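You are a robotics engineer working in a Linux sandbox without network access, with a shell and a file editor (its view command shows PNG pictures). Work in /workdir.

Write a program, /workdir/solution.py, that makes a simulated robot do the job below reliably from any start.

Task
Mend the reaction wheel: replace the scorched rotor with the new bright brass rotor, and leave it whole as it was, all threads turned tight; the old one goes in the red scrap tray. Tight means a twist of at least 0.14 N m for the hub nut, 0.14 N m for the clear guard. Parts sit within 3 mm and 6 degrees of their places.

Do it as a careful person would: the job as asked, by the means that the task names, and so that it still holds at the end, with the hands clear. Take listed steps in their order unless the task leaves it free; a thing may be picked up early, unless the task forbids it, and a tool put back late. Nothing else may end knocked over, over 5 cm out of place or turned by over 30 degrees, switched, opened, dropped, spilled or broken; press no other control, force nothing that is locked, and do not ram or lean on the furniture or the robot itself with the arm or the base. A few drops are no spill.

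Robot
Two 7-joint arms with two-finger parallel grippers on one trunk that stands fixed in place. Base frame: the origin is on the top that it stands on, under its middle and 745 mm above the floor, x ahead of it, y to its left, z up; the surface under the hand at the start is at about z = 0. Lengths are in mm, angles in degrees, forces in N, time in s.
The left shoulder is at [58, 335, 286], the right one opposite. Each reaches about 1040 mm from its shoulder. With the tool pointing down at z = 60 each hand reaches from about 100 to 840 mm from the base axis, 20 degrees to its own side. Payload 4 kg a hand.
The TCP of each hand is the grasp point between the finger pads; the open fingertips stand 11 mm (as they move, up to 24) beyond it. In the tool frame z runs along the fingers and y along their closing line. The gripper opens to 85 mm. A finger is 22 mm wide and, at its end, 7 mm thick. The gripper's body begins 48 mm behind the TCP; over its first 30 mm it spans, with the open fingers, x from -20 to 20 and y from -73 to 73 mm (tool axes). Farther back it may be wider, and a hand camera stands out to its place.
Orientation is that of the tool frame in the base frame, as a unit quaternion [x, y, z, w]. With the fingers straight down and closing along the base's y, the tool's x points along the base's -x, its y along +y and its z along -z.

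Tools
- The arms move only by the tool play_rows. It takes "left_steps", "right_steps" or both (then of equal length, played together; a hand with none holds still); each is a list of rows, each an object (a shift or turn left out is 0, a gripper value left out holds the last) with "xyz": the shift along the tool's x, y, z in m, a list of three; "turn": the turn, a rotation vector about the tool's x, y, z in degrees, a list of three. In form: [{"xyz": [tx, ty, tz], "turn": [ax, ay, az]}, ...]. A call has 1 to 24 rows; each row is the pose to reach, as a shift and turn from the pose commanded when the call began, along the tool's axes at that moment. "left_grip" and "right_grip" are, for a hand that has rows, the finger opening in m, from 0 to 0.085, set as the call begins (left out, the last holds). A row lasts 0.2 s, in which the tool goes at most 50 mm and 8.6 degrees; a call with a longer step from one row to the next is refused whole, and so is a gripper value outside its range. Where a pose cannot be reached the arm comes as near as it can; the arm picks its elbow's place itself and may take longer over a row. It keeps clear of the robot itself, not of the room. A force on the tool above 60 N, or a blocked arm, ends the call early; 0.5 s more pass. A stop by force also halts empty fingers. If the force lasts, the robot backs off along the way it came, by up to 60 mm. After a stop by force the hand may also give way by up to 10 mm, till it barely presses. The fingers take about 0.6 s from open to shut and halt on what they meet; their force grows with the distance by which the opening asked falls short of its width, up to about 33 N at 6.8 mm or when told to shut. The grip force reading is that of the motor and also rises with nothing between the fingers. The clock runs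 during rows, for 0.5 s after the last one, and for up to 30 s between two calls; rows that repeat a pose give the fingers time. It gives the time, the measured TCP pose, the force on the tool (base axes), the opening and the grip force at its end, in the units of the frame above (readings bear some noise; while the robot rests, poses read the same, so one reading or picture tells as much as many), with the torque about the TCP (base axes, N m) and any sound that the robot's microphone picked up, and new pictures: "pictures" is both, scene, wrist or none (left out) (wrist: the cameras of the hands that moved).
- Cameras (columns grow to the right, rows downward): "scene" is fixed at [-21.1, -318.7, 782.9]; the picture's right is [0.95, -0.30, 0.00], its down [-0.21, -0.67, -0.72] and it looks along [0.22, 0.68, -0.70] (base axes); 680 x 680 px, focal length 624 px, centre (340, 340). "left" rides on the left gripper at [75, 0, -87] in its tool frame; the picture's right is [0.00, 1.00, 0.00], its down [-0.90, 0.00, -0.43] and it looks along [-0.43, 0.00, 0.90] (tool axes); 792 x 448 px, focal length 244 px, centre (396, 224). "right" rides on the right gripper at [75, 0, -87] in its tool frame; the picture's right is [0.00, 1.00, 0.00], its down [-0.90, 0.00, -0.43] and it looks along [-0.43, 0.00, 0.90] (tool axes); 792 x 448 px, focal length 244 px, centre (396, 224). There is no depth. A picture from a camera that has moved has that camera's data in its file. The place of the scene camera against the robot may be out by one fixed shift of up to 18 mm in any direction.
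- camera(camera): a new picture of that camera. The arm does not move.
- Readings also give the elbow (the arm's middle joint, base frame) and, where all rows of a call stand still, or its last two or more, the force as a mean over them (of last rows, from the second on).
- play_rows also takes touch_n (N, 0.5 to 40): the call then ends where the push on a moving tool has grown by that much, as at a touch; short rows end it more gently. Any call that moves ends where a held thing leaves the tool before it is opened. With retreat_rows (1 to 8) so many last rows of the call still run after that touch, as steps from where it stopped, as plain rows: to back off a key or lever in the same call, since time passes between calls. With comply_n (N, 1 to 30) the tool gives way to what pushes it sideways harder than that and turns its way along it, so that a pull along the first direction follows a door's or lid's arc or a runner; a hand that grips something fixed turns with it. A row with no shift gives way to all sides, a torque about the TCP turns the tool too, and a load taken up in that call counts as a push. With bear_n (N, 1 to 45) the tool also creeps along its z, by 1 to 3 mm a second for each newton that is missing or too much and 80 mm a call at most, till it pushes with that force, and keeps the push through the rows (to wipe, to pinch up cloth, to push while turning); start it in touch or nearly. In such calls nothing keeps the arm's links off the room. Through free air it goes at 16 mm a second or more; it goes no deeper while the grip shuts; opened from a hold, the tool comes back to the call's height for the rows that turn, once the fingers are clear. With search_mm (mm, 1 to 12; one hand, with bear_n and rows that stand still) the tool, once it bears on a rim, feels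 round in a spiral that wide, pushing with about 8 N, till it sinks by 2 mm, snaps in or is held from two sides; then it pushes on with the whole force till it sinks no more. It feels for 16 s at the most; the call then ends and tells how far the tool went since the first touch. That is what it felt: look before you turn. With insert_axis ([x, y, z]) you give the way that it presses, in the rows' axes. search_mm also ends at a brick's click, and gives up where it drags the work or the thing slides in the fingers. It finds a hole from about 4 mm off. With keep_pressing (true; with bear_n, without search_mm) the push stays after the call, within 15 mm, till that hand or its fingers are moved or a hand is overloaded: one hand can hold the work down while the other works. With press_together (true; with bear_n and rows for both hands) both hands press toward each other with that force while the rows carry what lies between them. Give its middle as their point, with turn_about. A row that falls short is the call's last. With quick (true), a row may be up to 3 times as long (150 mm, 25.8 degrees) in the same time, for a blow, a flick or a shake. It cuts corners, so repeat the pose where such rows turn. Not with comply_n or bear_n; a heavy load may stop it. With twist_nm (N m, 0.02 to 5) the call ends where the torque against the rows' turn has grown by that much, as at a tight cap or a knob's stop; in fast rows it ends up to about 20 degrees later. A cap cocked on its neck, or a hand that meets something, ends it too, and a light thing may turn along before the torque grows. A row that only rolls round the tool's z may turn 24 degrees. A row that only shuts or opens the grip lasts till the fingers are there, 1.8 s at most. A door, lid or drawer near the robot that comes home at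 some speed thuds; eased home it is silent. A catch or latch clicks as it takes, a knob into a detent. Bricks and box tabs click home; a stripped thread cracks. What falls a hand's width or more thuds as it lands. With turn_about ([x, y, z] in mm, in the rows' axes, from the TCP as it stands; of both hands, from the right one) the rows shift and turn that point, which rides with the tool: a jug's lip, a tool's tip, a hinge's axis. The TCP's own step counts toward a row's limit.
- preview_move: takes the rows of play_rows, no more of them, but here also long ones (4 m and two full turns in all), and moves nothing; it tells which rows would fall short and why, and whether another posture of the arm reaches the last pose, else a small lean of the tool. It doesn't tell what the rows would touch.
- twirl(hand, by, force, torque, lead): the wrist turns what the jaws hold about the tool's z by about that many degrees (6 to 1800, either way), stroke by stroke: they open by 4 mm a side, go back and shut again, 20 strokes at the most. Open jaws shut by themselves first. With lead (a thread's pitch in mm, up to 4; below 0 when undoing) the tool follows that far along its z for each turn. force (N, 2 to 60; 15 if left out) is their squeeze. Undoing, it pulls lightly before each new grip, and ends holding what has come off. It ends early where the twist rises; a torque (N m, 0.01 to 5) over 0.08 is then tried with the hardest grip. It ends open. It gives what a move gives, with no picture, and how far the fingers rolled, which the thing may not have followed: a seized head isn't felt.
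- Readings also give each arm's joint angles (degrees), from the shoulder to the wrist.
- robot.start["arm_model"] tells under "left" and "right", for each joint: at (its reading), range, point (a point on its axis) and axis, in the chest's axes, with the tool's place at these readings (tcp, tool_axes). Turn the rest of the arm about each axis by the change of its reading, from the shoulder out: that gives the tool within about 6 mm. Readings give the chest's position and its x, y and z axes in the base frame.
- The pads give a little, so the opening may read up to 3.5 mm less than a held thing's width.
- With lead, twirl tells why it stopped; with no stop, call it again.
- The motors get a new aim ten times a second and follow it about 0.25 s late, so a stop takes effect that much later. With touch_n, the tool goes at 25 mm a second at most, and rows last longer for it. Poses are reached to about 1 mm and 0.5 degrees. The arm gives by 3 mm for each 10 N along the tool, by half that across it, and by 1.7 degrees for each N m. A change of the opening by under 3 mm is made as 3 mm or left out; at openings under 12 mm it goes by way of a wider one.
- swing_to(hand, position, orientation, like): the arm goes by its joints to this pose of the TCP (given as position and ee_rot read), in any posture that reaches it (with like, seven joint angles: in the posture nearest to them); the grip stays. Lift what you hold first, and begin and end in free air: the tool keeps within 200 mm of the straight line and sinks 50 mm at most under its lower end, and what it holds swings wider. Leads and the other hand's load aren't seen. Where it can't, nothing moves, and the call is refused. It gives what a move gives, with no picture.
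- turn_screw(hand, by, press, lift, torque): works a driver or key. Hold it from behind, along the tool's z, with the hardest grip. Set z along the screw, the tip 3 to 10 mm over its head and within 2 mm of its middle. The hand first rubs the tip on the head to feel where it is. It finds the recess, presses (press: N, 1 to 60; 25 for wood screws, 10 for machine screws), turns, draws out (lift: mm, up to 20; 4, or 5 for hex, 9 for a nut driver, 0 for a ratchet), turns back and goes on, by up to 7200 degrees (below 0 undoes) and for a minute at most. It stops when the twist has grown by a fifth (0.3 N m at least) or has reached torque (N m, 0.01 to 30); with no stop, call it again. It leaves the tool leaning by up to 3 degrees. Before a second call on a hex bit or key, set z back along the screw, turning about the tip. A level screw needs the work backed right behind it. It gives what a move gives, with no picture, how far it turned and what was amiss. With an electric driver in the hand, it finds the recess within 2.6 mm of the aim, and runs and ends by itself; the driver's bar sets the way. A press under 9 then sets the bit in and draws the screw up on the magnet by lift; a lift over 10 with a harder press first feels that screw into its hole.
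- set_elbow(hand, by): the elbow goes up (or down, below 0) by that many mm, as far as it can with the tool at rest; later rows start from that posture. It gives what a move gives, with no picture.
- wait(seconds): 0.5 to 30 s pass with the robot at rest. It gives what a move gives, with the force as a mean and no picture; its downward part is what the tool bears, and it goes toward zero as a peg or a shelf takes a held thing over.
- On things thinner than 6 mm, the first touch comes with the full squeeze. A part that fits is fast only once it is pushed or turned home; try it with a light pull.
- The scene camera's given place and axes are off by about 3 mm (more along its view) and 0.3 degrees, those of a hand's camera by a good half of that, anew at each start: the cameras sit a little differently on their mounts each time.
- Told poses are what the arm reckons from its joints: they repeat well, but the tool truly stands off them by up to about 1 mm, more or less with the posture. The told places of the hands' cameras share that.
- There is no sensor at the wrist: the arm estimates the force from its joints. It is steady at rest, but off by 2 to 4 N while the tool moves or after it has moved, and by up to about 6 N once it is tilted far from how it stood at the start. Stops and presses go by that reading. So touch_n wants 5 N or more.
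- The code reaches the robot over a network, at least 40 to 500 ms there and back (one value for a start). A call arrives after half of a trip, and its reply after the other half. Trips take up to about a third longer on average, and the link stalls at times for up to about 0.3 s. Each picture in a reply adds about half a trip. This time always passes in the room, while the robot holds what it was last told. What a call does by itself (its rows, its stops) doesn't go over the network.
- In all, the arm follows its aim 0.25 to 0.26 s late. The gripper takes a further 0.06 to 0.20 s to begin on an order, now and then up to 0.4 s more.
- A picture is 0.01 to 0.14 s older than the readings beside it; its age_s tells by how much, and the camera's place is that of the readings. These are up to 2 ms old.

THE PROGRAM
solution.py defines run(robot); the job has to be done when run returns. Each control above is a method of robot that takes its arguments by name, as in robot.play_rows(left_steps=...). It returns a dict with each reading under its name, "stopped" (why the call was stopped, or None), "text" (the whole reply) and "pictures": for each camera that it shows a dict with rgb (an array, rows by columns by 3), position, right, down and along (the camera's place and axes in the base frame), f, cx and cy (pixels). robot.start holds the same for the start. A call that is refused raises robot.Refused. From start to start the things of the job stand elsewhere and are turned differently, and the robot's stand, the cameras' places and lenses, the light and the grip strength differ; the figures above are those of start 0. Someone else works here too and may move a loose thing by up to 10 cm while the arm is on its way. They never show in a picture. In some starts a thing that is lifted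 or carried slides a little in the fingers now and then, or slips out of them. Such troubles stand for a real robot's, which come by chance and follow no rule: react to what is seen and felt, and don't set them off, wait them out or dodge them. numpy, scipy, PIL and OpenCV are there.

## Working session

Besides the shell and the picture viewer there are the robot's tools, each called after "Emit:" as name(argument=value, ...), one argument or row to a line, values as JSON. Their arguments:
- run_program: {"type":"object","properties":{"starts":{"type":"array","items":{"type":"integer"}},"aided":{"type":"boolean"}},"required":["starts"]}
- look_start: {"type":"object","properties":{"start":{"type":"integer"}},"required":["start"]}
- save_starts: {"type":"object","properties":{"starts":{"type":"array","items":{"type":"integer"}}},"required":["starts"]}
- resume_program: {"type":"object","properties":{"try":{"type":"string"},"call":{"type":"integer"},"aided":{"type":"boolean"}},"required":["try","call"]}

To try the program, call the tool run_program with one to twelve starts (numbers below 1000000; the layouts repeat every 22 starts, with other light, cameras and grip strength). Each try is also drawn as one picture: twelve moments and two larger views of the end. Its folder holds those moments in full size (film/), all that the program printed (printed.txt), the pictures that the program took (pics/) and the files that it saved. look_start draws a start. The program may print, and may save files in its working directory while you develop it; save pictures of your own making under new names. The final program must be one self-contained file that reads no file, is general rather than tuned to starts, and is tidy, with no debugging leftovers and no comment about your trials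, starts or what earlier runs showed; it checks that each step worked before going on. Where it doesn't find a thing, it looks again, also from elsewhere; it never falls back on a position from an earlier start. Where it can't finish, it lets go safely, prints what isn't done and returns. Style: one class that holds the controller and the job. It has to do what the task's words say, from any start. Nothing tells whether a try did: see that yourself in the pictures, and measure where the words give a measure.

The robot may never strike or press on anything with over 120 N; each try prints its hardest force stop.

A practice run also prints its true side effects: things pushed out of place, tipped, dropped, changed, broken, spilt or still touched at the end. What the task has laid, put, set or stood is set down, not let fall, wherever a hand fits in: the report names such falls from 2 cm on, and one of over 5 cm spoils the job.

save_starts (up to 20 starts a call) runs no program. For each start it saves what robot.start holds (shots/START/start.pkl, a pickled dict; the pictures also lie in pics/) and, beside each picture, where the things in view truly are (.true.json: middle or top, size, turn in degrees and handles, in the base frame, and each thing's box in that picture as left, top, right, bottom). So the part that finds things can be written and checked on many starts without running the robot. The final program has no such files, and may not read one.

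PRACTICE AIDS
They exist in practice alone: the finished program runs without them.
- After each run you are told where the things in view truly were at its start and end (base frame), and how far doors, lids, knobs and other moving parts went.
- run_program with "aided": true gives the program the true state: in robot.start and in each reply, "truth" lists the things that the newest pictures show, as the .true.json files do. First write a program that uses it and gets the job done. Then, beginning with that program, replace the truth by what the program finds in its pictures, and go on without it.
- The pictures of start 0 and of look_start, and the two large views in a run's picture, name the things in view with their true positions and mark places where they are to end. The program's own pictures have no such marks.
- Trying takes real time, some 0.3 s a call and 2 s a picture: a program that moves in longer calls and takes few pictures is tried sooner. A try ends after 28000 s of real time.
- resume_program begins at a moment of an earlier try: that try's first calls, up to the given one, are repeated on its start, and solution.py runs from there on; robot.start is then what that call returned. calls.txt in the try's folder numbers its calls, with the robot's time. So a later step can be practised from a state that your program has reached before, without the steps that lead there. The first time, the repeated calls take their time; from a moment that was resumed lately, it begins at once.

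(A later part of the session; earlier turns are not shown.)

```bash
cd /workdir/dev; cat p_0head.py p_1motion.py
```

```text
"""Mend the reaction wheel: swap the scorched rotor for the brass one and close the wheel up again.

Lengths are in mm and angles in degrees, in the robot's base frame.
"""
import itertools
from collections import namedtuple

import cv2
import numpy as np
from scipy.optimize import least_squares
from scipy.spatial.transform import Rotation

# width: where it is gripped; tip: height of the fingertips over its foot; seat: its foot on the wheel;
# pitch and thread: pitch and length of its thread, if it has one.
Part = namedtuple("Part", "radius height width tip seat pitch thread")
PARTS = {
    "guard": Part(45, 86, 34, 71.5, 12, 1.5, 4.5),
    "nut": Part(12, 12, 23, 1.5, 59, 1.25, 7.5),
    "disc": Part(18, 13, 22, 4.0, 46, 0, 0),
    "scorched rotor": Part(28, 16, 56, 1.8, 30, 0, 0),
    "brass rotor": Part(28, 16, 56, 1.8, 30, 0, 0),
}
OLD, NEW = "scorched rotor", "brass rotor"
PLATE_TOP, SHAFT_TOP, TRAY_FLOOR = 12, 68, 4
SCREW_RADIUS, SCREW_TOP = 70.71, 13.4
# Points of an eighth of the wheel and the table around it, and how much less blue than the plate they are.
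WHEEL_EIGHTH = ((56, 42, 12, 0), (44, 42, 12, 0), (54, 30, 12, 0), (54, 14, 12, 0), (50, 50, SCREW_TOP, 1),
                (72, 45, 6, 1), (72, 15, 6, 1), (34, 14, 22, 1), (21, 9, 46, 1.5))

# The leaflet is a board that leans back; its drawings are given across and up its face, from the middle of its
# foot (the wheel from above) and from there (the other dark ones, with their radius).
LEAFLET_HALF, LEAFLET_LEAN, LEAFLET_RISE, LEAFLET_FOOT = 210, 29.5, 266, 195
LEAFLET_EYE = 126, 68
LEAFLET_MARKS = (-152, 50, 14), (-278, 31, 9), (-77, 144, 14), (24, 146, 13)

# Mixes of the logarithms of red, green and blue.
TINTS = {"light": (0.33, 0.33, 0.33), "dark": (-0.1, -0.4, -0.5), "black": (-1, 0, 0),
         "red": (1, -0.8, -0.2), "not red": (-1, 0.8, 0.2), "yellow": (0.2, 0.8, -1)}
# A round thing as it looks: its tint at one radius differs from that at another; the heights of its foot and top.
Blob = namedtuple("Blob", "tint inside outside foot top")
TRAY = Blob("red", 40, 96, 0, 30)
BLOBS = {
    "guard": Blob("light", 43.5, 50, 3, 6),
    "nut": Blob("red", 8, 16, 0, 12),
    "disc": Blob("black", 7.5, 15.5, 3, 11),
    "scorched rotor": Blob("dark", 22, 34, 0, 16),
    "brass rotor": Blob("yellow", 22, 34, 0, 16),
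}
# The round outlines that each part shows from above: their radius, and their lower and upper edge.
RIMS = {"guard": ((17.2, 70, 86), (44.3, 0, 66)), "nut": ((11.8, 0, 12),), "disc": ((11, 3, 13), (18, 0, 3)),
        "scorched rotor": ((28, 0, 16),), "brass rotor": ((28, 0, 16),)}

HANDS = ("left", "right")
UPPER_ARM, FOREARM, HAND = 420.8, 314.4, 309.5
NEAREST, FARTHEST = 256, 726
CAMERA_OFFSET = 75
ROLLS = range(-150, 151, 10)
# Heights: of a resting hand, of an empty hand over the closed wheel, of a part's foot over the shaft and the table.
HIGH, OVER_WHEEL, OVER_SHAFT, OVER_TABLE = 400, 135, 80, 24
TABLE_MIDDLE, TABLE_REACH = (100, 0), 680
# The twist (N m) that a tight thread must hold, the twist that ends a stroke, and how far the hand presses meanwhile.
TIGHT, TWIST_LIMIT, PRESS = 0.18, 0.38, 3
# The turn by which the hand strains a thread that has come home, to feel its twist; the pads give more on a small part.
STRAIN = {"nut": 8, "guard": 4}
# A load (N) that is more than a part weighs and less than the wheel does.
HEAVY = 5.5
# The outline of a finger and half the palm in the hand's own picture, from its centre, in focal lengths.
OPEN_FINGER = np.array([(32, 11), (48, 11), (66, 32), (82, 35), (118, 47), (146, 95), (0, 95), (0, 63), (40, 63), (45, 53),
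                        (32, 32)]) / 100
SHUT_FINGER = np.array([(-2, 4), (10, 4), (17, 22), (37, 27), (72, 48), (142, 95), (0, 95), (0, 63), (0, 63), (0, 53),
                        (-2, 32)]) / 100

# A pose: the TCP, the heading of the hand's camera side, and the lean of the tool about its closing line.
Pose = namedtuple("Pose", "at heading lean")
View = namedtuple("View", "hand position axes f centre logs")


class Trouble(Exception):
    """A step did not work out."""


class Dropped(Trouble):
    """The held part left the fingers."""

    def __init__(self, name):
        super().__init__(f"the {name} left the fingers")
        self.name = name


def wrap(angle, period=360):
    return (angle + period / 2) % period - period / 2


def unit(angle):
    return np.stack([np.cos(np.radians(angle)), np.sin(np.radians(angle))], -1)


def bearing(vector):
    vector = np.asarray(vector)
    return np.degrees(np.arctan2(vector[..., 1], vector[..., 0]))


def local(points, place):
    """The x and y of points in the frame of a place (x, y, turn)."""
    shift = points[..., :2] - place[:2]
    return shift @ unit(place[2]), shift @ unit(place[2] + 90)


class Mender:
    """The controller of both arms, the vision and the job."""

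    def __init__(self, robot):
        self.robot = robot
        self.now = robot.start
        chest = np.array(self.now["chest position"], float)
        self.shoulder = {hand: chest + [*self.now["arm_model"][hand]["point"][0][:2], 0] for hand in HANDS}
        self.aim = {hand: self.measured(hand) for hand in HANDS}
        self.pose = {hand: Pose(at, float(bearing(turn.apply([1, 0, 0]))), 0) for hand, (at, turn) in self.aim.items()}
        self.mount = {hand: np.zeros(6) for hand in HANDS}
        self.far, self.near = sorted(HANDS, key=lambda hand: abs(self.pose[hand].at[1]))
        self.hand = self.main = self.span = None
        self.planned = False
        self.held, self.offset, self.idle_force = None, 0, 0
        self.wheel = self.tray = self.leaflet = None
        self.stack = ["scorched rotor", "disc", "nut", "guard"]
        self.rise = {"nut": 0.0, "guard": 0.0}
        self.tight = set()
        self.loose = {}
        self.table = self.relay = None
        self.barred, self.shunned = [], np.zeros(len(ROLLS))
        self.chance = np.random.default_rng(0)

    # ---------------------------------------------------------------- readings and rows

    def reading(self, name):
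        return self.now[f"{self.hand}_{name}"]

    def measured(self, hand):
        return np.array(self.now[f"{hand}_position"], float), Rotation.from_quat(self.now[f"{hand}_ee_rot"])

    def rows(self, places, turns):
        """The rows that lead from the commanded pose through these tool poses."""
        at, turn = self.aim[self.hand]
        shifts = turn.inv().apply(places - at) / 1000
        rolls = (turn.inv() * turns).as_rotvec(degrees=True)
        return [{"xyz": shift.tolist(), "turn": roll.tolist()} for shift, roll in zip(shifts, rolls)]

    def play(self, places, turns, opening=None, free=True, **limits):
        """Play tool poses, one a row, and keep track of the commanded pose. Returns why it stopped, or None."""
        hand, first = self.hand, 0
        at, turn = self.aim[hand]
        swing = (turn.inv() * turns[0]).as_rotvec(degrees=True)
        extra = int(max(np.linalg.norm(places[0] - at) / 49, np.hypot(*swing[:2]) / 3, abs(swing[2]) / 20))
        if extra:
            shares = np.arange(1, extra + 2)[:-1, None] / (extra + 1)
            places = np.r_[at + shares * (places[0] - at), places]
            turns = Rotation.concatenate([turn * Rotation.from_rotvec(shares * swing, degrees=True), turns])
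        while first < len(places):
            count = int(np.ceil((len(places) - first) / np.ceil((len(places) - first) / 24)))
            swept = np.degrees((self.aim[hand][1].inv() * turns[first:first + count]).magnitude())
            count = max(1, int(np.argmax(np.append(swept, 180) > 170)))
            last = first + count - 1
            order = {f"{hand}_steps": self.rows(places[first:last + 1], turns[first:last + 1]), **limits}
            if opening is not None:
                order[f"{hand}_grip"] = opening / 1000
            length = np.linalg.norm(places[last] - self.aim[hand][0])
            self.now = self.robot.play_rows(**order)
            at, turn = self.measured(hand)
            stop = self.now["stopped"] or ("out of reach" if "out of reach" in self.now["text"] else None)
            if stop:
                self.aim[hand] = at, turn
            else:
                gain = min(0.3 + length / 400, 0.9) if free else 0
                error = (turns[last].inv() * turn).as_rotvec()
                self.aim[hand] = (places[last] + gain * (at - places[last]),
                                  turns[last] * Rotation.from_rotvec(error * min(gain, 0.4)))
            if self.held and self.reading("gripper_width") < PARTS[self.held].width - 6:
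                name, self.held = self.held, None
                self.loose[name] = np.r_[at[:2], 0]
                self.resync()
                raise Dropped(name)
            if stop:
                self.resync()
                return stop
            first = last + 1
        return None

    def resync(self):
        """Take the measured place and heading as the hand's pose, after a move that ended early."""
        (at, turn), (_, heading, lean) = self.measured(self.hand), self.pose[self.hand]
        self.pose[self.hand] = Pose(at, heading + wrap(bearing(turn.apply([0, 1, 0])) + 90 - heading), lean)

    def grip(self, opening):
        """Set the opening with the hand at rest, and return the width that is read."""
        at, turn = self.aim[self.hand]
        self.play(np.array([at, at]), Rotation.concatenate([turn, turn]), opening=opening, free=False)
        return self.reading("gripper_width")

    # ---------------------------------------------------------------- the arm's shape and the room

    @staticmethod
    def fingertip(opening):
        """How far the fingertips stand beyond the TCP."""
        return np.interp(opening, [0, 28, 42, 56, 70, 85], [24.2, 23.8, 22.3, 19.8, 16, 11])

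    def polar(self, hand, pose):
        """A pose as bearing and distance from the arm's foot, height, roll of the wrist, and lean."""
        shift = pose.at[:2] - self.shoulder[hand][:2]
        azimuth = bearing(shift)
        return np.array([azimuth, np.hypot(*shift), pose.at[2], wrap(pose.heading - azimuth), pose.lean])

    def tool_poses(self, hand, polar):
        """Tool places and turns for polar poses, and the tilt that was added to bring the wrist in reach."""
        azimuth, radius, height, roll, lean = np.atleast_2d(polar).T
        places = np.c_[self.shoulder[hand][:2] + radius[:, None] * unit(azimuth), height]
        upright = Rotation.from_euler("ZXY", np.c_[azimuth + roll, np.full_like(roll, 180), lean], degrees=True)
        across = np.c_[unit(azimuth + 90), np.zeros_like(roll)]
        tilt = np.zeros_like(roll)
        for _ in range(8):
            turns = Rotation.from_rotvec(across * tilt[:, None], degrees=True) * upright
            span = np.linalg.norm(places - HAND * turns.apply([0, 0, 1]) - self.shoulder[hand], axis=1)
            tilt = np.clip(tilt + (np.clip(span, NEAREST, FARTHEST) - span) / 5.4, -35, 35)
        return places, turns, tilt

    def elbows(self, hand, wrists):
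        """Where the elbow stands, at its highest, for these wrist places."""
        line = wrists - self.shoulder[hand]
        span = np.linalg.norm(line, axis=1, keepdims=True)
        line = line / span
        up = [0, 0, 1] - line * line[:, 2:]
        along = (span ** 2 + UPPER_ARM ** 2 - FOREARM ** 2) / (2 * span)
        rise = np.sqrt(np.maximum(UPPER_ARM ** 2 - along ** 2, 0))
        return self.shoulder[hand] + along * line + rise * up / np.linalg.norm(up, axis=1, keepdims=True)

    def hand_balls(self, opening):
        """Balls (x, y, z, radius) in the tool frame that cover the hand."""
        tip, half = self.fingertip(opening), opening / 2
        balls = [(0, 0, -75, 34), (0, 0, -105, 40), (-40, 0, -100, 24), (84, 0, -97, 23), (55, 0, -112, 14)]
        balls += [(0, 0, z, 41) for z in (-140, -180, -220, -260)] + [(0, 0, -HAND, 54)]
        for side in (-1, 1):
            balls += [(0, side * (half - 1), tip - 11, 11), (0, side * (half + 2), tip - 28, 13),
                      (0, side * (half + 10), tip - 60, 21), (0, side * (44 + half / 5), -90, 21),
                      (58, side * 24, -145, 26)]
        return np.array(balls, float)

    def rest_pose(self, hand):
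        """Where an idle hand waits: drawn in, or turned outward if its arm stands among the work."""
        if hand != self.near:
            return self.lookout(hand)
        side = np.sign(self.shoulder[hand][1])
        return Pose(np.array([self.shoulder[hand][0], self.shoulder[hand][1] + 310 * side, HIGH]), 90 * side, 0)

    def lookout(self, hand):
        """The pose from which a hand's camera sees the table around the arm's foot."""
        return Pose(np.array([230, 250 * np.sign(self.shoulder[hand][1]), HIGH]), 0, 0)

    @staticmethod
    def outside(*overshoots):
        """The distance to a solid, from how far a point lies beyond each of its pairs of faces."""
        overshoots = np.array(np.broadcast_arrays(*overshoots))
        return np.linalg.norm(np.maximum(overshoots, 0), axis=0) + np.minimum(overshoots.max(0), 0)

    @staticmethod
    def off_line(points, one, other):
        line = np.subtract(other, one)
        share = np.clip((points - one) @ line / (line @ line), 0, 1)
        return np.linalg.norm(points - one - share[..., None] * line, axis=-1)

    def off_robot(self, hand, points):
        """The distance from points to the mast and to the other arm at rest."""
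        x, y, z = np.moveaxis(points, -1, 0)
        other = HANDS[hand == "left"]
        shoulder = self.shoulder[other]
        rest = self.rest_pose(other).at
        wrist = rest + [0, 0, HAND]
        elbow = self.elbows(other, wrist[None])[0]
        return np.min([
            self.outside(np.hypot(x, y) - 51, z - 50),
            self.outside(np.hypot(x, y) - 42, z - 90),
            self.outside(abs(x + 25) - 98, abs(y) - 29, abs(z - 99) - 10),
            self.outside(np.hypot(x + 85, y) - 37, abs(z - 108) - 19),
            self.off_line(points, (-3, 0, 100), (-200, 0, 900)) - 22,
            self.off_line(points, shoulder * [1, 1, 0], shoulder) - 49,
            self.off_line(points, shoulder - [0, 0, 25], elbow) - 62,
            self.off_line(points, elbow, wrist) - 60,
            self.off_line(points, wrist, rest) - 85], axis=0)

    def solids(self):
        """The radius and top of each round thing on the wheel's axis."""
        parts = [(PARTS[name].radius, PARTS[name].seat + self.rise.get(name, 0) + PARTS[name].height) for name in self.stack]
        return [(41, 22), (22, 30), (5, SHAFT_TOP)] + parts

    def support(self, xy):
        """The height of what a loose part would lie on at this place."""
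        x, y = local(xy, self.wheel)
        if max(abs(x), abs(y)) < 60:
            return max([PLATE_TOP] + [top for radius, top in self.solids() if np.hypot(x, y) < radius])
        x, y = local(xy, self.tray)
        return TRAY_FLOOR if abs(x) < 63 and abs(y) < 48 else 0

    def off_leaflet(self, points):
< truncated lines 302-333 >
... tilt = self.tool_poses(hand, polar)
        balls = self.hand_balls(opening)
        if load:
            part = PARTS[load]
            foot = self.fingertip(part.width) + part.tip
            balls = np.r_[balls, [(*(part.radius - 6) * unit(a), foot - 6, 6) for a in range(0, 360, 30)],
                          [(0, 0, foot - 6, 6)]]
        points = places[:, None] + np.einsum("nij,kj->nki", turns.as_matrix(), balls[:, :3])
        shoulder = self.shoulder[hand]
        own = self.off_line(points, shoulder * [1, 1, 0], shoulder) - 60
        gaps = np.min([self.off_robot(hand, points), self.off_things(points, skip), own], axis=0) - balls[:, 3]
        wrists = places - HAND * turns.apply([0, 0, 1])
        elbows = self.elbows(hand, wrists)
        share = np.linspace(0, 0.8, 5)[:, None]
        links = np.concatenate([elbows[:, None] + share * (end - elbows)[:, None] for end in (wrists, shoulder)], 1)
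        link_gaps = np.minimum(self.off_robot(hand, links), self.off_things(links)) - 48
        return np.minimum(gaps.min(1), link_gaps.min(1)), tilt

    # ---------------------------------------------------------------- moves

    def timed(self, way, step, roll_step=8.0, ease=True):
        """Tool poses along a polar way, one a row, of at most step mm each and gentle at both ends."""
        fine = self.filled(way, 240)
        places, turns, _ = self.tool_poses(self.hand, fine)
        cost = np.maximum(np.linalg.norm(np.diff(places, axis=0), axis=1) / step,
                          np.degrees((turns[:-1].inv() * turns[1:]).magnitude()) / roll_step)
        clock = np.r_[0, np.cumsum(cost + 1e-9)]
        ramp = [0.3, 0.65] if ease and clock[-1] > 2.5 else []
        beats = np.array(ramp + [1] * max(1, int(np.ceil(clock[-1] - 2 * sum(ramp)))) + ramp[::-1])
        times = np.cumsum(beats) / beats.sum() * clock[-1]
        return self.tool_poses(self.hand, np.array([np.interp(times, clock, column) for column in fine.T]).T)[:2]

    def reachable(self, way):
        """Whether the robot itself finds this polar way in reach."""
        places, turns = self.timed(way, 60, 25, ease=False)
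        keep = np.unique(np.linspace(0, len(places) - 1, min(len(places), 24)).round().astype(int))
        at, turn = self.aim[self.hand]
        swept = np.degrees((turn.inv() * turns[keep]).magnitude())
        keep = keep[:max(1, int(np.argmax(np.append(swept, 180) > 170)))]
        try:
            reply = self.robot.preview_move(**{f"{self.hand}_steps": self.rows(places[keep], turns[keep])})
        except self.robot.Refused:
            return True
        return "fall short" not in reply["text"]

    @staticmethod
    def filled(way, count):
        """About so many polar poses along a way."""
        return np.concatenate([np.linspace(one, other, max(count // (len(way) - 1), 3)) for one, other in zip(way, way[1:])])

    def bare(self, places):
        """How far the bare table reaches around these places."""
        cells, room = self.table
        index = np.round((places - cells[0, 0, :2]) / (cells[1, 1, :2] - cells[0, 0, :2])).astype(int)
        return room[tuple(np.clip(index, 0, len(room) - 1).T)]

    def carrying_height(self):
        return self.grasp_pose(self.held, np.array([0, 0, OVER_TABLE]), 0, self.pose[self.hand].lean).at[2]

    def hugging(self, way):
        """A polar way, brought down to where the held part rides just clear of the table and of what stands on it."""
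        fine, rises = self.filled(way, 48), np.r_[0:80:8, 96, 130, 180, 240]
        stacked = np.tile(fine, (len(rises), 1, 1))
        stacked[..., 2] = self.carrying_height() + rises[:, None]
        gaps, _ = self.clearance(self.hand, stacked.reshape(-1, 5), PARTS[self.held].width, self.held)
        places = self.tool_poses(self.hand, fine)[0][:, :2]
        costs = rises[:, None] + 2 * np.clip(11 - gaps.reshape(len(rises), -1), 0, None) ** 2
        costs[rises < 16] += 40 * (self.bare(places) < 3)
        along = np.r_[0, np.cumsum(np.linalg.norm(np.diff(places, axis=0), axis=1))]
        fine[:, 2] = (stacked[costs.argmin(0), 0, 2] - 1.5 * abs(along[:, None] - along)).max(1)
        return [way[0], *fine, way[-1]]

    def plain_ways(self, start, end):
        """Polar ways that go straight, or up, across and down, with or without a bend inward or outward."""
        floor = max(start[2], end[2])
        ways = [[start, end]] + ([self.hugging([start, end])] if self.held else [])
        for top in [floor] + [z for z in (floor + 40, floor + 90, 310, HIGH) if z > floor + 20]:
            rise, fall = (np.r_[pose[:2], top, pose[3:]] for pose in (start, end))
            ways.append([start, rise, fall, end])
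            for bulge, (first, second) in itertools.product((0, -90, 90, -200), ((0.25, 0.75), (0.02, 0.5), (0.5, 0.98))):
                out, back = rise + first * (fall - rise), rise + second * (fall - rise)
                out[3], back[3] = rise[3], fall[3]
                for via in (out, back):
                    via[1] = np.clip(via[1] + bulge, 200, 700)
                ways.append([start, rise, out, back, fall, end])
                if self.held and top == floor:
                    ways.append(self.hugging([start, out, back, end]))
        return ways

    def detours(self, start, end):
        """Polar ways through two poses that are drawn at random."""
        def clear(ones, others):
            return self.own_clearance(np.linspace(ones, others, 14).reshape(-1, 5))[0].reshape(14, -1).min(0) > 3

        low, high, up = np.minimum(start, end), np.maximum(start, end), np.array([0, 0, 30, 0, 0])
        vias = self.chance.uniform([low[0] - 25, 190, low[2], low[3] - 30, low[4]],
                                   [high[0] + 25, 720, HIGH, high[3] + 30, high[4]], (400, 5))
        vias = vias[abs(vias[:, 3]) < 165]
        outs, backs = vias[clear(start + up, vias)], vias[clear(end + up, vias)]
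        if not len(outs) or not len(backs):
            return []
        outs, backs = self.chance.choice(outs, 500), self.chance.choice(backs, 500)
        ways = [[start, start + up, outs[k], backs[k], end + up, end] for k in np.flatnonzero(clear(outs, backs))]
        ways = sorted(ways, key=lambda way: np.linalg.norm(np.diff(way, axis=0) * [7, 1, 1, 0.6, 0], axis=1).sum())[:20]
        return ways + [self.hugging(way) for way in ways if self.held]

    def own_clearance(self, polar):
        return self.clearance(self.hand, polar, max(self.reading("gripper_width"), 20), self.held)

    def best_ways(self, ways):
        """Those of the ways that keep clear of everything, the best first.

        A part is carried low and over the table, so that it doesn't fall far if it leaves the fingers.
        """
        ranked = []
        for way in ways:
            fine = self.filled(way, 120)
            gaps, tilt = self.own_clearance(fine)
            if gaps.min() < min(3, gaps[0] - 1, gaps[-1] - 1) or abs(tilt).max() > 30:
                continue
            places = self.tool_poses(self.hand, fine)[0]
            steps = np.linalg.norm(np.diff(places, axis=0), axis=1) + 0.6 * abs(np.diff(fine[:, 3]))
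            costs = 1 + np.clip(25 - gaps, 0, 25) ** 2 / 40 + abs(tilt) / 15
            if self.held:
                costs += np.clip(fine[:, 2] - self.carrying_height(), 0, None) / 4 + 20 * (self.bare(places[:, :2]) < 0)
            ranked.append((steps @ costs[1:], len(ranked), way))
        return [way for _, _, way in sorted(ranked)[:5]]

    def travel(self, goal, then=None, opening=None):
        """Go to a pose by a clear way, from which the pose "then" must be in reach too. Returns whether it did."""
        onward = [] if then is None else [self.polar(self.hand, then)]
        for _ in range(2):
            ends = self.polar(self.hand, self.pose[self.hand]), self.polar(self.hand, goal)
            ways = (way for find in (self.plain_ways, self.detours) for way in self.best_ways(find(*ends)))
            way = next((way for way in ways if self.reachable(way + onward)), None)
            if way is None:
                break
            stop = self.play(*self.timed(way, 24 if self.held else 45), opening=opening)
            if stop is None:
                self.pose[self.hand] = goal
                self.mind_elbow()
                return True
            if stop != "out of reach":
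                raise Trouble("the arm met something on its way")
        return False

    def shift(self, goal, step=20, roll_step=8.0, **options):
        """Go straight to a pose near by. Returns why the move stopped, or None."""
        way = [self.polar(self.hand, self.pose[self.hand]), self.polar(self.hand, goal)]
        stop = self.play(*self.timed(way, step, roll_step, ease=step > 5), **options)
        if stop is None:
            self.pose[self.hand] = goal
        return stop

    def settle(self, goal, step=20, **options):
        """Go straight to a pose near by, and try again till the hand stands within half a millimetre of it."""
        for _ in range(3):
            stop = self.shift(goal, step, **options)
            if stop or np.linalg.norm((self.measured(self.hand)[0] - goal.at) * [1, 1, 0.5]) < 0.6:
                return

    def raised(self, by, pose=None):
        pose = pose or self.pose[self.hand]
        return pose._replace(at=pose.at + [0, 0, by])

    def use(self, hand):
        """Make this the working hand; the other one goes to rest first."""
        if self.hand not in (None, hand):
            self.rest()
        self.hand = hand

    def rest(self):
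        goal = self.rest_pose(self.hand)
        if np.linalg.norm(self.pose[self.hand].at - goal.at) > 5 and not self.travel(goal):
            raise Trouble(f"the {self.hand} hand has no clear way to its rest")

    def upright(self):
        """The elbow's place and the joint angles with which the arm would stand in an upright plane."""
        hand = self.hand
        at, turn = self.aim[hand]
        azimuth, _, _, roll, _ = self.polar(hand, self.pose[hand])
        wrist = at - HAND * turn.apply([0, 0, 1])
        elbow = self.elbows(hand, wrist[None])[0]
        upper, fore, tool = (bearing([link[2], link[:2] @ unit(azimuth)]) % 360
                             for link in (elbow - self.shoulder[hand], wrist - elbow, at - wrist))
        sense = np.sign(self.robot.start["arm_model"][hand]["axis"][0][2])
        return elbow, np.array([sense * azimuth, wrap(upper), 0, wrap(fore - upper), 0, wrap(tool - fore), sense * roll])

    def square_up(self):
        """Swing the arm by its joints into its upright plane; the hand has to be high in free air."""
        at, turn = self.aim[self.hand]
        try:
            self.now = self.robot.swing_to(hand=self.hand, position=at.tolist(), orientation=turn.as_quat().tolist(),
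                                           like=self.upright()[1].tolist())
        except self.robot.Refused:
            return
        self.aim[self.hand] = self.measured(self.hand)

    def mind_elbow(self):
        """Bring the elbow back to its highest, from which it drifts as the hand swings and rolls.

        An upper arm that has gone over backward can't be righted that way; the hand is taken up for it.
        """
        pose, joints = self.pose[self.hand], self.reading("joint angles")
        high = self.raised(HIGH - pose.at[2])
        elbow, angles = self.upright()
        drift = elbow - self.reading("elbow")
        if pose.at[2] > HIGH - 5:
            if abs(joints[2]) > 25:
                self.square_up()
        elif joints[1] * angles[1] > 0:
            if drift[2] > 25:
                self.now = self.robot.set_elbow(hand=self.hand, by=float(drift[2]))
        elif (np.linalg.norm(drift) > 150 and not self.held
              and self.best_ways([[self.polar(self.hand, pose), self.polar(self.hand, high)]])):
            if self.shift(high, 45) is None:
                self.square_up()
            self.shift(pose, 45)

    # ---------------------------------------------------------------- where and how to take a part

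    def grasp_pose(self, name, foot, heading, lean=0):
        """The pose in which the hand holds a part whose foot is at this place."""
        part = PARTS[name]
        sine, cosine = np.sin(np.radians(lean)), np.cos(np.radians(lean))
        back = self.fingertip(part.width)
        ahead = (back - 6) * sine + (self.offset if name == self.held else 0)
        return Pose(np.array([*foot[:2] - ahead * unit(heading),
                              foot[2] + part.tip + 11 * abs(sine) + back * cosine]), heading, lean)

    def wheel_pose(self, name, rise, heading):
        """The pose in which the hand holds a part on the wheel's axis, so far over its seat."""
        return self.grasp_pose(name, np.array([*self.wheel[:2], PARTS[name].seat + rise]), heading)

    def grasps(self, hand, name, foot, leans=(0, 10, -10, 20, -20, 30, -30), skip=(), spare=14):
        """The clear ways for a hand to hold a part at this place, as (cost, pose), the best first."""
        azimuth = bearing(foot[:2] - self.shoulder[hand][:2])
        poses = [self.grasp_pose(name, foot, azimuth + roll, lean) for lean in leans for roll in ROLLS]
        low = np.array([self.polar(hand, pose) for pose in poses])
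        found = [self.clearance(hand, low + [0, 0, rise, 0, 0], PARTS[name].width + spare, skip=(name, *skip))
                 for rise in (0, 30, 60)]
        gaps, tilt = np.min([gap for gap, _ in found], axis=0), found[0][1]
        costs = np.clip(20 - gaps, 0, 20) + abs(low[:, 4]) + abs(low[:, 3]) / 30 + np.resize(self.shunned, len(poses))
        return [(costs[k], poses[k]) for k in np.argsort(costs) if gaps[k] > 2 and abs(tilt[k]) < 0.2]

    def shun(self, pose):
        """Make grasps like one that didn't work out less welcome."""
        self.shunned += 12 * (abs(np.array(ROLLS) - self.polar(self.hand, pose)[3]) < 35)

    def stroke_ranges(self, hand):
        """The ranges of headings through which a hand can turn over the wheel, as (worth, low, high), the best first."""
        rolls = np.arange(-140, 141, 10)
        azimuth = bearing(self.wheel[:2] - self.shoulder[hand][:2])
        gaps = np.full(len(rolls), 999.0)
        for name, rise in (("guard", 0), ("guard", 10), ("nut", 0), ("disc", 0)):
            polar = [self.polar(hand, self.wheel_pose(name, rise, azimuth + roll)) for roll in rolls]
            gap, tilt = self.clearance(hand, np.array(polar), PARTS[name].width + 14, skip=("wheel",))
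            gaps = np.minimum(gaps, np.where(abs(tilt) < 0.2, gap, -1))
        worths = 2 * np.minimum(gaps, 25) - 2 * np.interp(rolls, ROLLS, self.shunned)
        return sorted(((size * 10 + worths[k:k + size + 1].min() - abs(rolls[k] + size * 5) / 4,
                        azimuth + rolls[k], azimuth + rolls[k + size])
                       for size in (15, 12, 9, 6) for k in range(len(rolls) - size) if gaps[k:k + size + 1].min() > 4),
                      reverse=True)
```

```bash
cd /workdir/dev; sed -n 168,205p p_1motion.py; cat p_2vision.py
```

```text
    def off_leaflet(self, points):
        z = points[..., 2]
        if self.leaflet is None:
            return np.full(z.shape, 999.0)
        x, y = local(points, self.leaflet)
        face = np.stack([-y, z], -1) @ unit(LEAFLET_LEAN)
        return self.outside(abs(x) - LEAFLET_HALF, np.maximum(face, y - LEAFLET_FOOT), z - LEAFLET_RISE) - 12

    def in_front(self, places):
        """Whether places lie on the front part of the table, away from the wall behind the leaflet."""
        depth = 0 if self.leaflet is None else local(places, self.leaflet)[1]
        return (self.bare(places[..., :2]) > 0) & (depth < LEAFLET_FOOT)

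    def off_things(self, points, skip=()):
        """The distance from points to the things on the table, but for those to skip."""
        z = points[..., 2]
        gaps = [self.off_leaflet(points)]
        if self.tray is not None and "tray" not in skip:
            x, y = local(points, self.tray)
            gaps.append(self.outside(abs(self.outside(abs(x) - 63, abs(y) - 48)) - 3, z - 30))
        if self.wheel is not None and "wheel" not in skip:
            x, y = local(points, self.wheel)
            gaps.append(self.outside(abs(x) - 60, abs(y) - 60, z - PLATE_TOP - 2))
            gaps += [self.outside(np.hypot(x, y) - radius, z - top) for radius, top in self.solids()]
        for name, foot in self.loose.items():
            if name not in skip and name != self.held:
                out = np.linalg.norm(points[..., :2] - foot[:2], axis=-1)
                gaps.append(self.outside(out - PARTS[name].radius, z - foot[2] - PARTS[name].height))
        return np.min(gaps, axis=0)

    def clearance(self, hand, polar, opening, load=None, skip=()):
        """For each polar pose: the least gap around the arm and its load, and the tilt that the pose needs."""
        places, turns, tilt = self.tool_poses(hand, polar)
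        balls = self.hand_balls(opening)
        if load:
            part = PARTS[load]
            foot = self.fingertip(part.width) + part.tip

    # ---------------------------------------------------------------- pictures

    def snap(self):
        """A new view from the working hand's camera, with what the hand and its load hide blanked out."""
        return self.view(self.hand, self.robot.camera(camera=self.hand)["pictures"][self.hand])

    def view(self, hand, picture):
        axes = np.stack([picture[axis] for axis in ("right", "down", "along")], 1)
        view = View(hand, np.array(picture["position"], float), axes, picture["f"],
                    np.array([picture["cx"], picture["cy"]]) - 0.5, np.log(picture["rgb"].astype(np.float32) + 12))
        opening = self.now[f"{hand}_gripper_width"]
        finger = (SHUT_FINGER + (OPEN_FINGER - SHUT_FINGER) * opening / 85) * view.f
        outlines = [view.centre + finger, view.centre + finger * [-1, 1]]
        if self.held:
            part, (at, turn) = PARTS[self.held], self.measured(hand)
            rim = [(*(part.radius + 3) * unit(angle), self.fingertip(opening) + part.tip + z)
                   for angle in range(0, 360, 20) for z in (2, -part.height)]
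            outlines.append(cv2.convexHull(np.float32(self.project(view, at + turn.apply(rim)))))
        for outline in outlines:
            cv2.fillPoly(view.logs, [np.int32(outline)], (np.nan,) * 3)
        return view

    def project(self, view, points, mount=None):
        """The pixels of points in a view, allowing for how the camera sits on its mount."""
        mount = self.mount[view.hand] if mount is None else mount
        axes = view.axes @ Rotation.from_rotvec(mount[3:], degrees=True).as_matrix()
        kind = np.asarray(points).dtype.type
        rays = (points - kind(view.position + view.axes @ mount[:3])) @ kind(axes)
        return kind(view.centre) + kind(view.f) * rays[..., :2] / np.maximum(rays[..., 2:], 1)

    def sample(self, view, image, points):
        """The values of a view's image at points of the room; NaN where they aren't seen."""
        pixels = np.float32(self.project(view, points)).reshape(len(points), -1, 2)
        values = cv2.remap(image, pixels, None, cv2.INTER_LINEAR, borderValue=(np.nan,) * 4)
        return values.reshape(points.shape[:-1] + image.shape[2:])

    @staticmethod
    def shade(view, tint, blur=1.5):
        """One mix of a view's log colours as a grey image, blurred by about so many mm on the table."""
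        return cv2.GaussianBlur(view.logs @ np.float32(TINTS[tint]), (0, 0), blur * view.f / view.position[2])

    @staticmethod
    def grid(middle, reach, step, height=0.0):
        """A square of points on a level plane."""
        line = np.arange(-round(reach / step), round(reach / step) + 1) * step
        x, y = np.meshgrid(middle[0] + line, middle[1] + line, indexing="ij")
        return np.float32(np.stack([x, y, np.full_like(x, height, float)], -1))

    @staticmethod
    def peaks(scores, apart, count):
        """The indices of the highest scores that lie some cells apart."""
        scores = np.float32(np.nan_to_num(scores, nan=-9))
        tops = np.argwhere(scores >= cv2.dilate(scores, np.ones((2 * apart + 1,) * 2, np.uint8)))
        return [tuple(top) for top in tops[np.argsort(-scores[tuple(tops.T)])[:count]]]

    # ---------------------------------------------------------------- finders

    def blobs(self, views, blob, middle, reach, count=6):
        """Round things that stand out from what is around them, as (score, xy), the best first."""
        cells = self.grid(middle, reach, np.clip((blob.outside - blob.inside) / 3, 2 if reach < 200 else 3.5, 6))
        around = np.float32(np.c_[unit(np.arange(0, 360, 22.5)), np.zeros(16)])
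        scores = 0
        for view in views:
            image = self.shade(view, blob.tint)
            facing = (view.position - cells) @ around.T > blob.outside
            edges = cells[:, :, None] + blob.outside * around
            edges[..., 2] = np.where(facing, blob.foot, blob.top)
            contrast = (self.sample(view, image, cells[:, :, None] + blob.inside * around + [0, 0, blob.top])
                        - self.sample(view, image, edges))
            ranked = np.sort(np.nan_to_num(np.clip(contrast, -0.2, 1), nan=-0.2), axis=-1)
            scores = scores + np.maximum(ranked[..., 3:9].mean(-1), 0)
        scores = cv2.GaussianBlur(np.float32(scores), (0, 0), 1)
        return [(scores[top], np.float64(cells[top][:2])) for top in self.peaks(scores, 6, count)]

    def matches(self, looks, stencil, guess, reach, step, turns, count=1):
        """The places (x, y, turn) at which a stencil of (x, y, z, value) fits the images, as (score, place)."""
        cells = self.grid(guess, reach, step)
        scores = np.zeros((len(turns), *cells.shape[:2]))
        for score, turn in zip(scores, turns):
            points = cells[:, :, None] + np.float32(Rotation.from_euler("z", turn, degrees=True).apply(stencil[:, :3]))
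            for view, image in looks:
                values = self.sample(view, image, points)
                seen = np.float32(np.isfinite(values))
                values, share = np.nan_to_num(values), np.maximum(seen.sum(-1, keepdims=True), 1)
                values = (values - values.sum(-1, keepdims=True) / share) * seen
                wanted = (np.float32(stencil[:, 3]) - (seen @ np.float32(stencil[:, 3:])) / share) * seen
                spread = ((values ** 2).sum(-1) + 0.01 * len(stencil)) * ((wanted ** 2).sum(-1) + 1e-3)
                score += np.maximum((values * wanted).sum(-1) / np.sqrt(spread), 0) ** 3 * seen.mean(-1)
        best = scores.max(0)
        return [(best[top], np.array([*cells[top][:2], turns[scores[:, top[0], top[1]].argmax()]], float))
                for top in self.peaks(best, 4, count)]

    def refined(self, looks, stencil, place, reach, swing):
        """The best fit of a stencil near a place, as (score, place), found in ever finer steps."""
        while True:
            score, place = self.matches(looks, stencil, place, reach, reach / 4, place[2] + np.linspace(-1, 1, 7) * swing)[0]
            if reach < 3:
                return score, place
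            reach, swing = reach / 2.5, swing / 2.5

    def find_wheel(self, views, middle, reach):
        """The wheel, known by its blue plate with a screw in each corner and a round middle, as (score, place)."""
        stencil = np.unique([(x * a, y * b, z, value) for u, v, z, value in WHEEL_EIGHTH for x, y in ((u, v), (v, u))
                             for a in (-1, 1) for b in (-1, 1)], axis=0)
        looks = [(view, 3 * self.shade(view, "yellow", 1)) for view in views]
        rough = self.matches(looks, stencil, middle, reach, 8, np.arange(0, 90, 15), count=12)
        places = [place for _, place in rough if all(np.linalg.norm(place[:2] - foot[:2]) > 45 for foot in self.loose.values())]
        return max((self.refined(looks, stencil, place, 8, 10) for place in places[:4]), key=lambda fit: fit[0])

    def find_tray(self, views, middle, reach):
        """The red tray, as (score, place)."""
        stencil = []
        for inset, value in ((10, 1), (4, 1), (-4, 0), (-10, 0)):
            for share in np.linspace(-0.85, 0.85, 5):
                for side, (z, taper) in itertools.product((-1, 1), ((30, 0), (3, 2))):
                    stencil += [(side * (65 - taper - inset), share * 50, z, value),
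                                (share * 65, side * (50 - taper - inset), z, value)]
        stencil = np.array(stencil)
        looks = [(view, np.minimum(self.shade(view, "red"), 0.6)) for view in views]
        areas = [(middle, reach)] if reach < 200 else [(xy, 30) for _, xy in self.blobs(views, TRAY, middle, reach, 3)]
        found = [self.matches(looks, stencil, *area, 6, np.arange(0, 180, 12))[0] for area in areas]
        return self.refined(looks, stencil, max(found, key=lambda fit: fit[0])[1], 6, 8)

    def find_leaflet(self, views, middle, reach):
        """The leaflet, known by its drawing of the wheel from above and the other dark drawings, as (score, place)."""
        eye = [(4, 0, 0), (-4, 0, 0)] + [(*26 * unit(a), 1) for a in range(0, 360, 60)] + [(*(46 + a % 90 / 4) * unit(a), 0) for a in range(0, 360, 45)]
        face = eye + [(*radius * unit(a), value) for radius, value in ((9, 0), (19, 1), (33, 1), (43, 0))
                      for a in range(0, 360, 45)]
        for share, side, (out, value) in itertools.product((-40, -15, 15, 40), (-1, 1), ((47, 0), (57, 1))):
            face += [(side * out, share, value), (share, side * out, value)]
        for u, v, radius in LEAFLET_MARKS:
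            face += [(*(u, v) + out * unit(a), value) for out, value in ((radius - 5, 0), (radius + 7, 1))
                     for a in range(0, 360, 60)]
        lean = np.radians(LEAFLET_LEAN)
        stencil = np.array([(u, v * np.sin(lean), (v + LEAFLET_EYE[1]) * np.cos(lean), value) for u, v, value in face])
        looks = [(view, self.shade(view, "light", 2)) for view in views]
        rough = self.matches(looks, stencil[:len(eye)], middle, reach, 7, np.arange(0, 360, 20), count=20)
        found = [self.matches(looks, stencil, place, 9, 3, place[2] + np.arange(-36, 37, 3))[0] for _, place in rough]
        score, place = self.refined(looks, stencil, max(found, key=lambda fit: fit[0])[1], 4, 3)
        place[:2] -= LEAFLET_EYE[0] * unit(place[2]) + LEAFLET_EYE[1] * np.sin(lean) * unit(place[2] + 90)
        return score, place

    # ---------------------------------------------------------------- fine measures

    def screw_fits(self, view, middle, reach, step):
        """A grid on the plate's level, and how much the view looks like a screw's head at each cell."""
        out = np.hypot(*np.moveaxis(self.grid((0, 0), 6, step)[..., :2], -1, 0))
        head = cv2.GaussianBlur(np.float32(np.select([out < 1.7, out < 4], [0, 1], 0.3)), (0, 0), 0.6 / step)
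        cells, rim = self.grid(middle, reach + 6, step, SCREW_TOP), len(head) // 2
        patch = self.sample(view, np.exp(view.logs).mean(-1), cells)
        seen = cv2.blur(np.float32(np.isfinite(patch)), head.shape)[rim:-rim, rim:-rim] > 0.85
        if seen.any():
            patch = np.nan_to_num(patch, nan=np.nanmedian(patch))
            seen = seen * cv2.matchTemplate(patch, head, cv2.TM_CCOEFF_NORMED)
        return cells[rim:-rim, rim:-rim], seen

    def screws(self, view, place):
        """The plate's screws that a close view shows, as (bearing on the plate, pixel)."""
        found = []
        for angle in range(45, 360, 90):
            cells, fits = self.screw_fits(view, place[:2] + SCREW_RADIUS * unit(place[2] + angle), 6, 0.2)
            if fits.max() > 0.62:
                found.append((angle, self.project(view, cells[np.unravel_index(fits.argmax(), fits.shape)])))
        return found

    def spot_wheel(self, view, place):
        """The place of a wheel that was turned (two screws must show) or moved (three), in a close view, or None."""
        cells, fits = self.screw_fits(view, place, 190, 0.5)
        dots = np.array([cells[top][:2] for top in self.peaks(fits, 8, 12) if fits[top] > 0.62], float)
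        found = []
        for one, other in itertools.permutations(dots, 2):
            for apart, aside, turn in ((100, 50, 0), (2 * SCREW_RADIUS, 0, 45)):
                scale, along = np.linalg.norm(other - one) / apart, bearing(other - one)
                if abs(scale - 1) < 0.06:
                    middle = (one + other) / 2 + scale * aside * unit(along + 90)
                    corners = middle + scale * SCREW_RADIUS * unit(along + turn + np.arange(45, 360, 90))
                    count = np.sum(np.linalg.norm(corners[:, None] - dots, axis=-1).min(1) < 3)
                    if count > 2 or np.linalg.norm(middle - place[:2]) < 15:
                        found.append((count - abs(scale - 1), [*middle, place[2] + wrap(along + turn - place[2], 90)]))
        return np.array(max(found)[1]) if found else None

    def fit_wheel(self, views, place, calibrate=False):
        """The wheel's place from its screws in close views, or None; several views also give the camera's mount."""
        if place is None:
            return None
        seen = [(view, angle, pixel) for view in views for angle, pixel in self.screws(view, place)]
        known = self.mount[views[0].hand]
        leeway = np.array([1.5, 1.5, 3, 0.2, 0.2, 0.2]) * (1 if calibrate else 1e-3)

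        def misfits(values):
            return np.concatenate([(self.project(view, [*values[:2] + SCREW_RADIUS * unit(values[2] + angle), SCREW_TOP],
                                                 known + values[3:] * leeway) - pixel) / 0.3
                                   for view, angle, pixel in seen] + [values[3:]])

        while len(seen) >= 2 * len(views):
            fit = least_squares(misfits, np.r_[place, np.zeros(6)], loss="soft_l1", f_scale=2)
            errors = np.linalg.norm(fit.fun[:-6].reshape(-1, 2), axis=1)
            if errors.max() < 4:
                self.mount[views[0].hand] = known + fit.x[3:] * leeway * calibrate
                return fit.x[:3]
            seen.pop(errors.argmax())
        return None

    def outline(self, view, rim, foot):
        """The foot of a round part from its outline in a close view, and the share of the outline that fits."""
        radius, low, high = rim
        around, offsets = unit(np.arange(0, 360, 5)), np.arange(-4, 4.01, 0.1)
        middle, share = np.array(foot[:2], float), 0
        for _ in range(3):
            heights = foot[2] + np.where(around @ (view.position[:2] - middle) > radius, low, high)
            points = np.dstack([middle + around[:, None] * (radius + offsets)[:, None], heights[:, None] + 0 * offsets])
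            colours = cv2.GaussianBlur(self.sample(view, np.exp(view.logs / 2), points), (9, 3), 3, sigmaY=3)
            slopes = np.linalg.norm(np.gradient(colours, axis=1), axis=-1)
            good = np.isfinite(slopes).all(1)
            if good.sum() < 30:
                return foot, 0
            edges, normals = offsets[slopes[good].argmax(1)], np.c_[around, np.ones(len(around))][good]
            fit = least_squares(lambda values: np.r_[normals @ values - edges, values[2]], np.zeros(3),
                                loss="cauchy", f_scale=0.3)
            middle = middle + fit.x[:2]
            share = np.mean(abs(fit.fun[:-1]) < 0.6) * (abs(fit.x[2]) < 1.5)
        return np.array([*middle, foot[2]]), share

    def unevenness(self, view, cells):
        """How fast the colour changes at each cell of a grid on the table; NaN where it isn't seen."""
        step = cells[1, 0, 0] - cells[0, 0, 0]
        flat = self.sample(view, cv2.GaussianBlur(view.logs, (0, 0), max(0.8, 1.5 * view.f / view.position[2])), cells)
        return np.hypot(*(np.linalg.norm(slope, axis=-1) for slope in np.gradient(flat, step, axis=(0, 1))))

    def vacant(self, view, middle, radius):
        """Whether a view shows no thing and no edge on this round patch of the table."""
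        cells = self.grid(middle, radius, 3)
        inside = np.linalg.norm(cells[..., :2] - middle[:2], axis=-1) < radius
        return np.mean(self.unevenness(view, cells)[inside] > 0.05) < 0.01

    def table_map(self, views):
        """A grid on the table, and for each cell how far the bare top reaches around it; -1 beyond the table's edges."""
        cells = self.grid(self.wheel, 700, 4)
        top, inside = np.zeros((2, *cells.shape[:2]), np.uint8)
        corners = np.array([self.wheel[:2], *(shoulder[:2] for shoulder in self.shoulder.values())])
        sure = cv2.fillConvexPoly(inside.copy(), np.int32((corners - cells[0, 0, :2])[:, ::-1] / 4), 1) > 0
        sure |= abs(np.linalg.norm(cells[..., :2] - self.wheel[:2], axis=-1) - 120) < 20
        for view in views:
            even = cv2.erode(np.uint8(self.unevenness(view, cells) < 0.02), np.ones((3, 3), np.uint8))
            labels = cv2.connectedComponents(even, connectivity=4)[1]
            shares = np.bincount(labels[sure], minlength=2)[1:] / sure.sum()
            if shares.max() > 0.15:
                top |= labels == shares.argmax() + 1
        room = 4 * cv2.distanceTransform(top, cv2.DIST_L2, 5) + 2
        cv2.fillConvexPoly(inside, cv2.convexHull(cv2.findNonZero(np.uint8(room > 30) | sure)), 1)
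        return cells, np.where(top | inside, room, -1)
```

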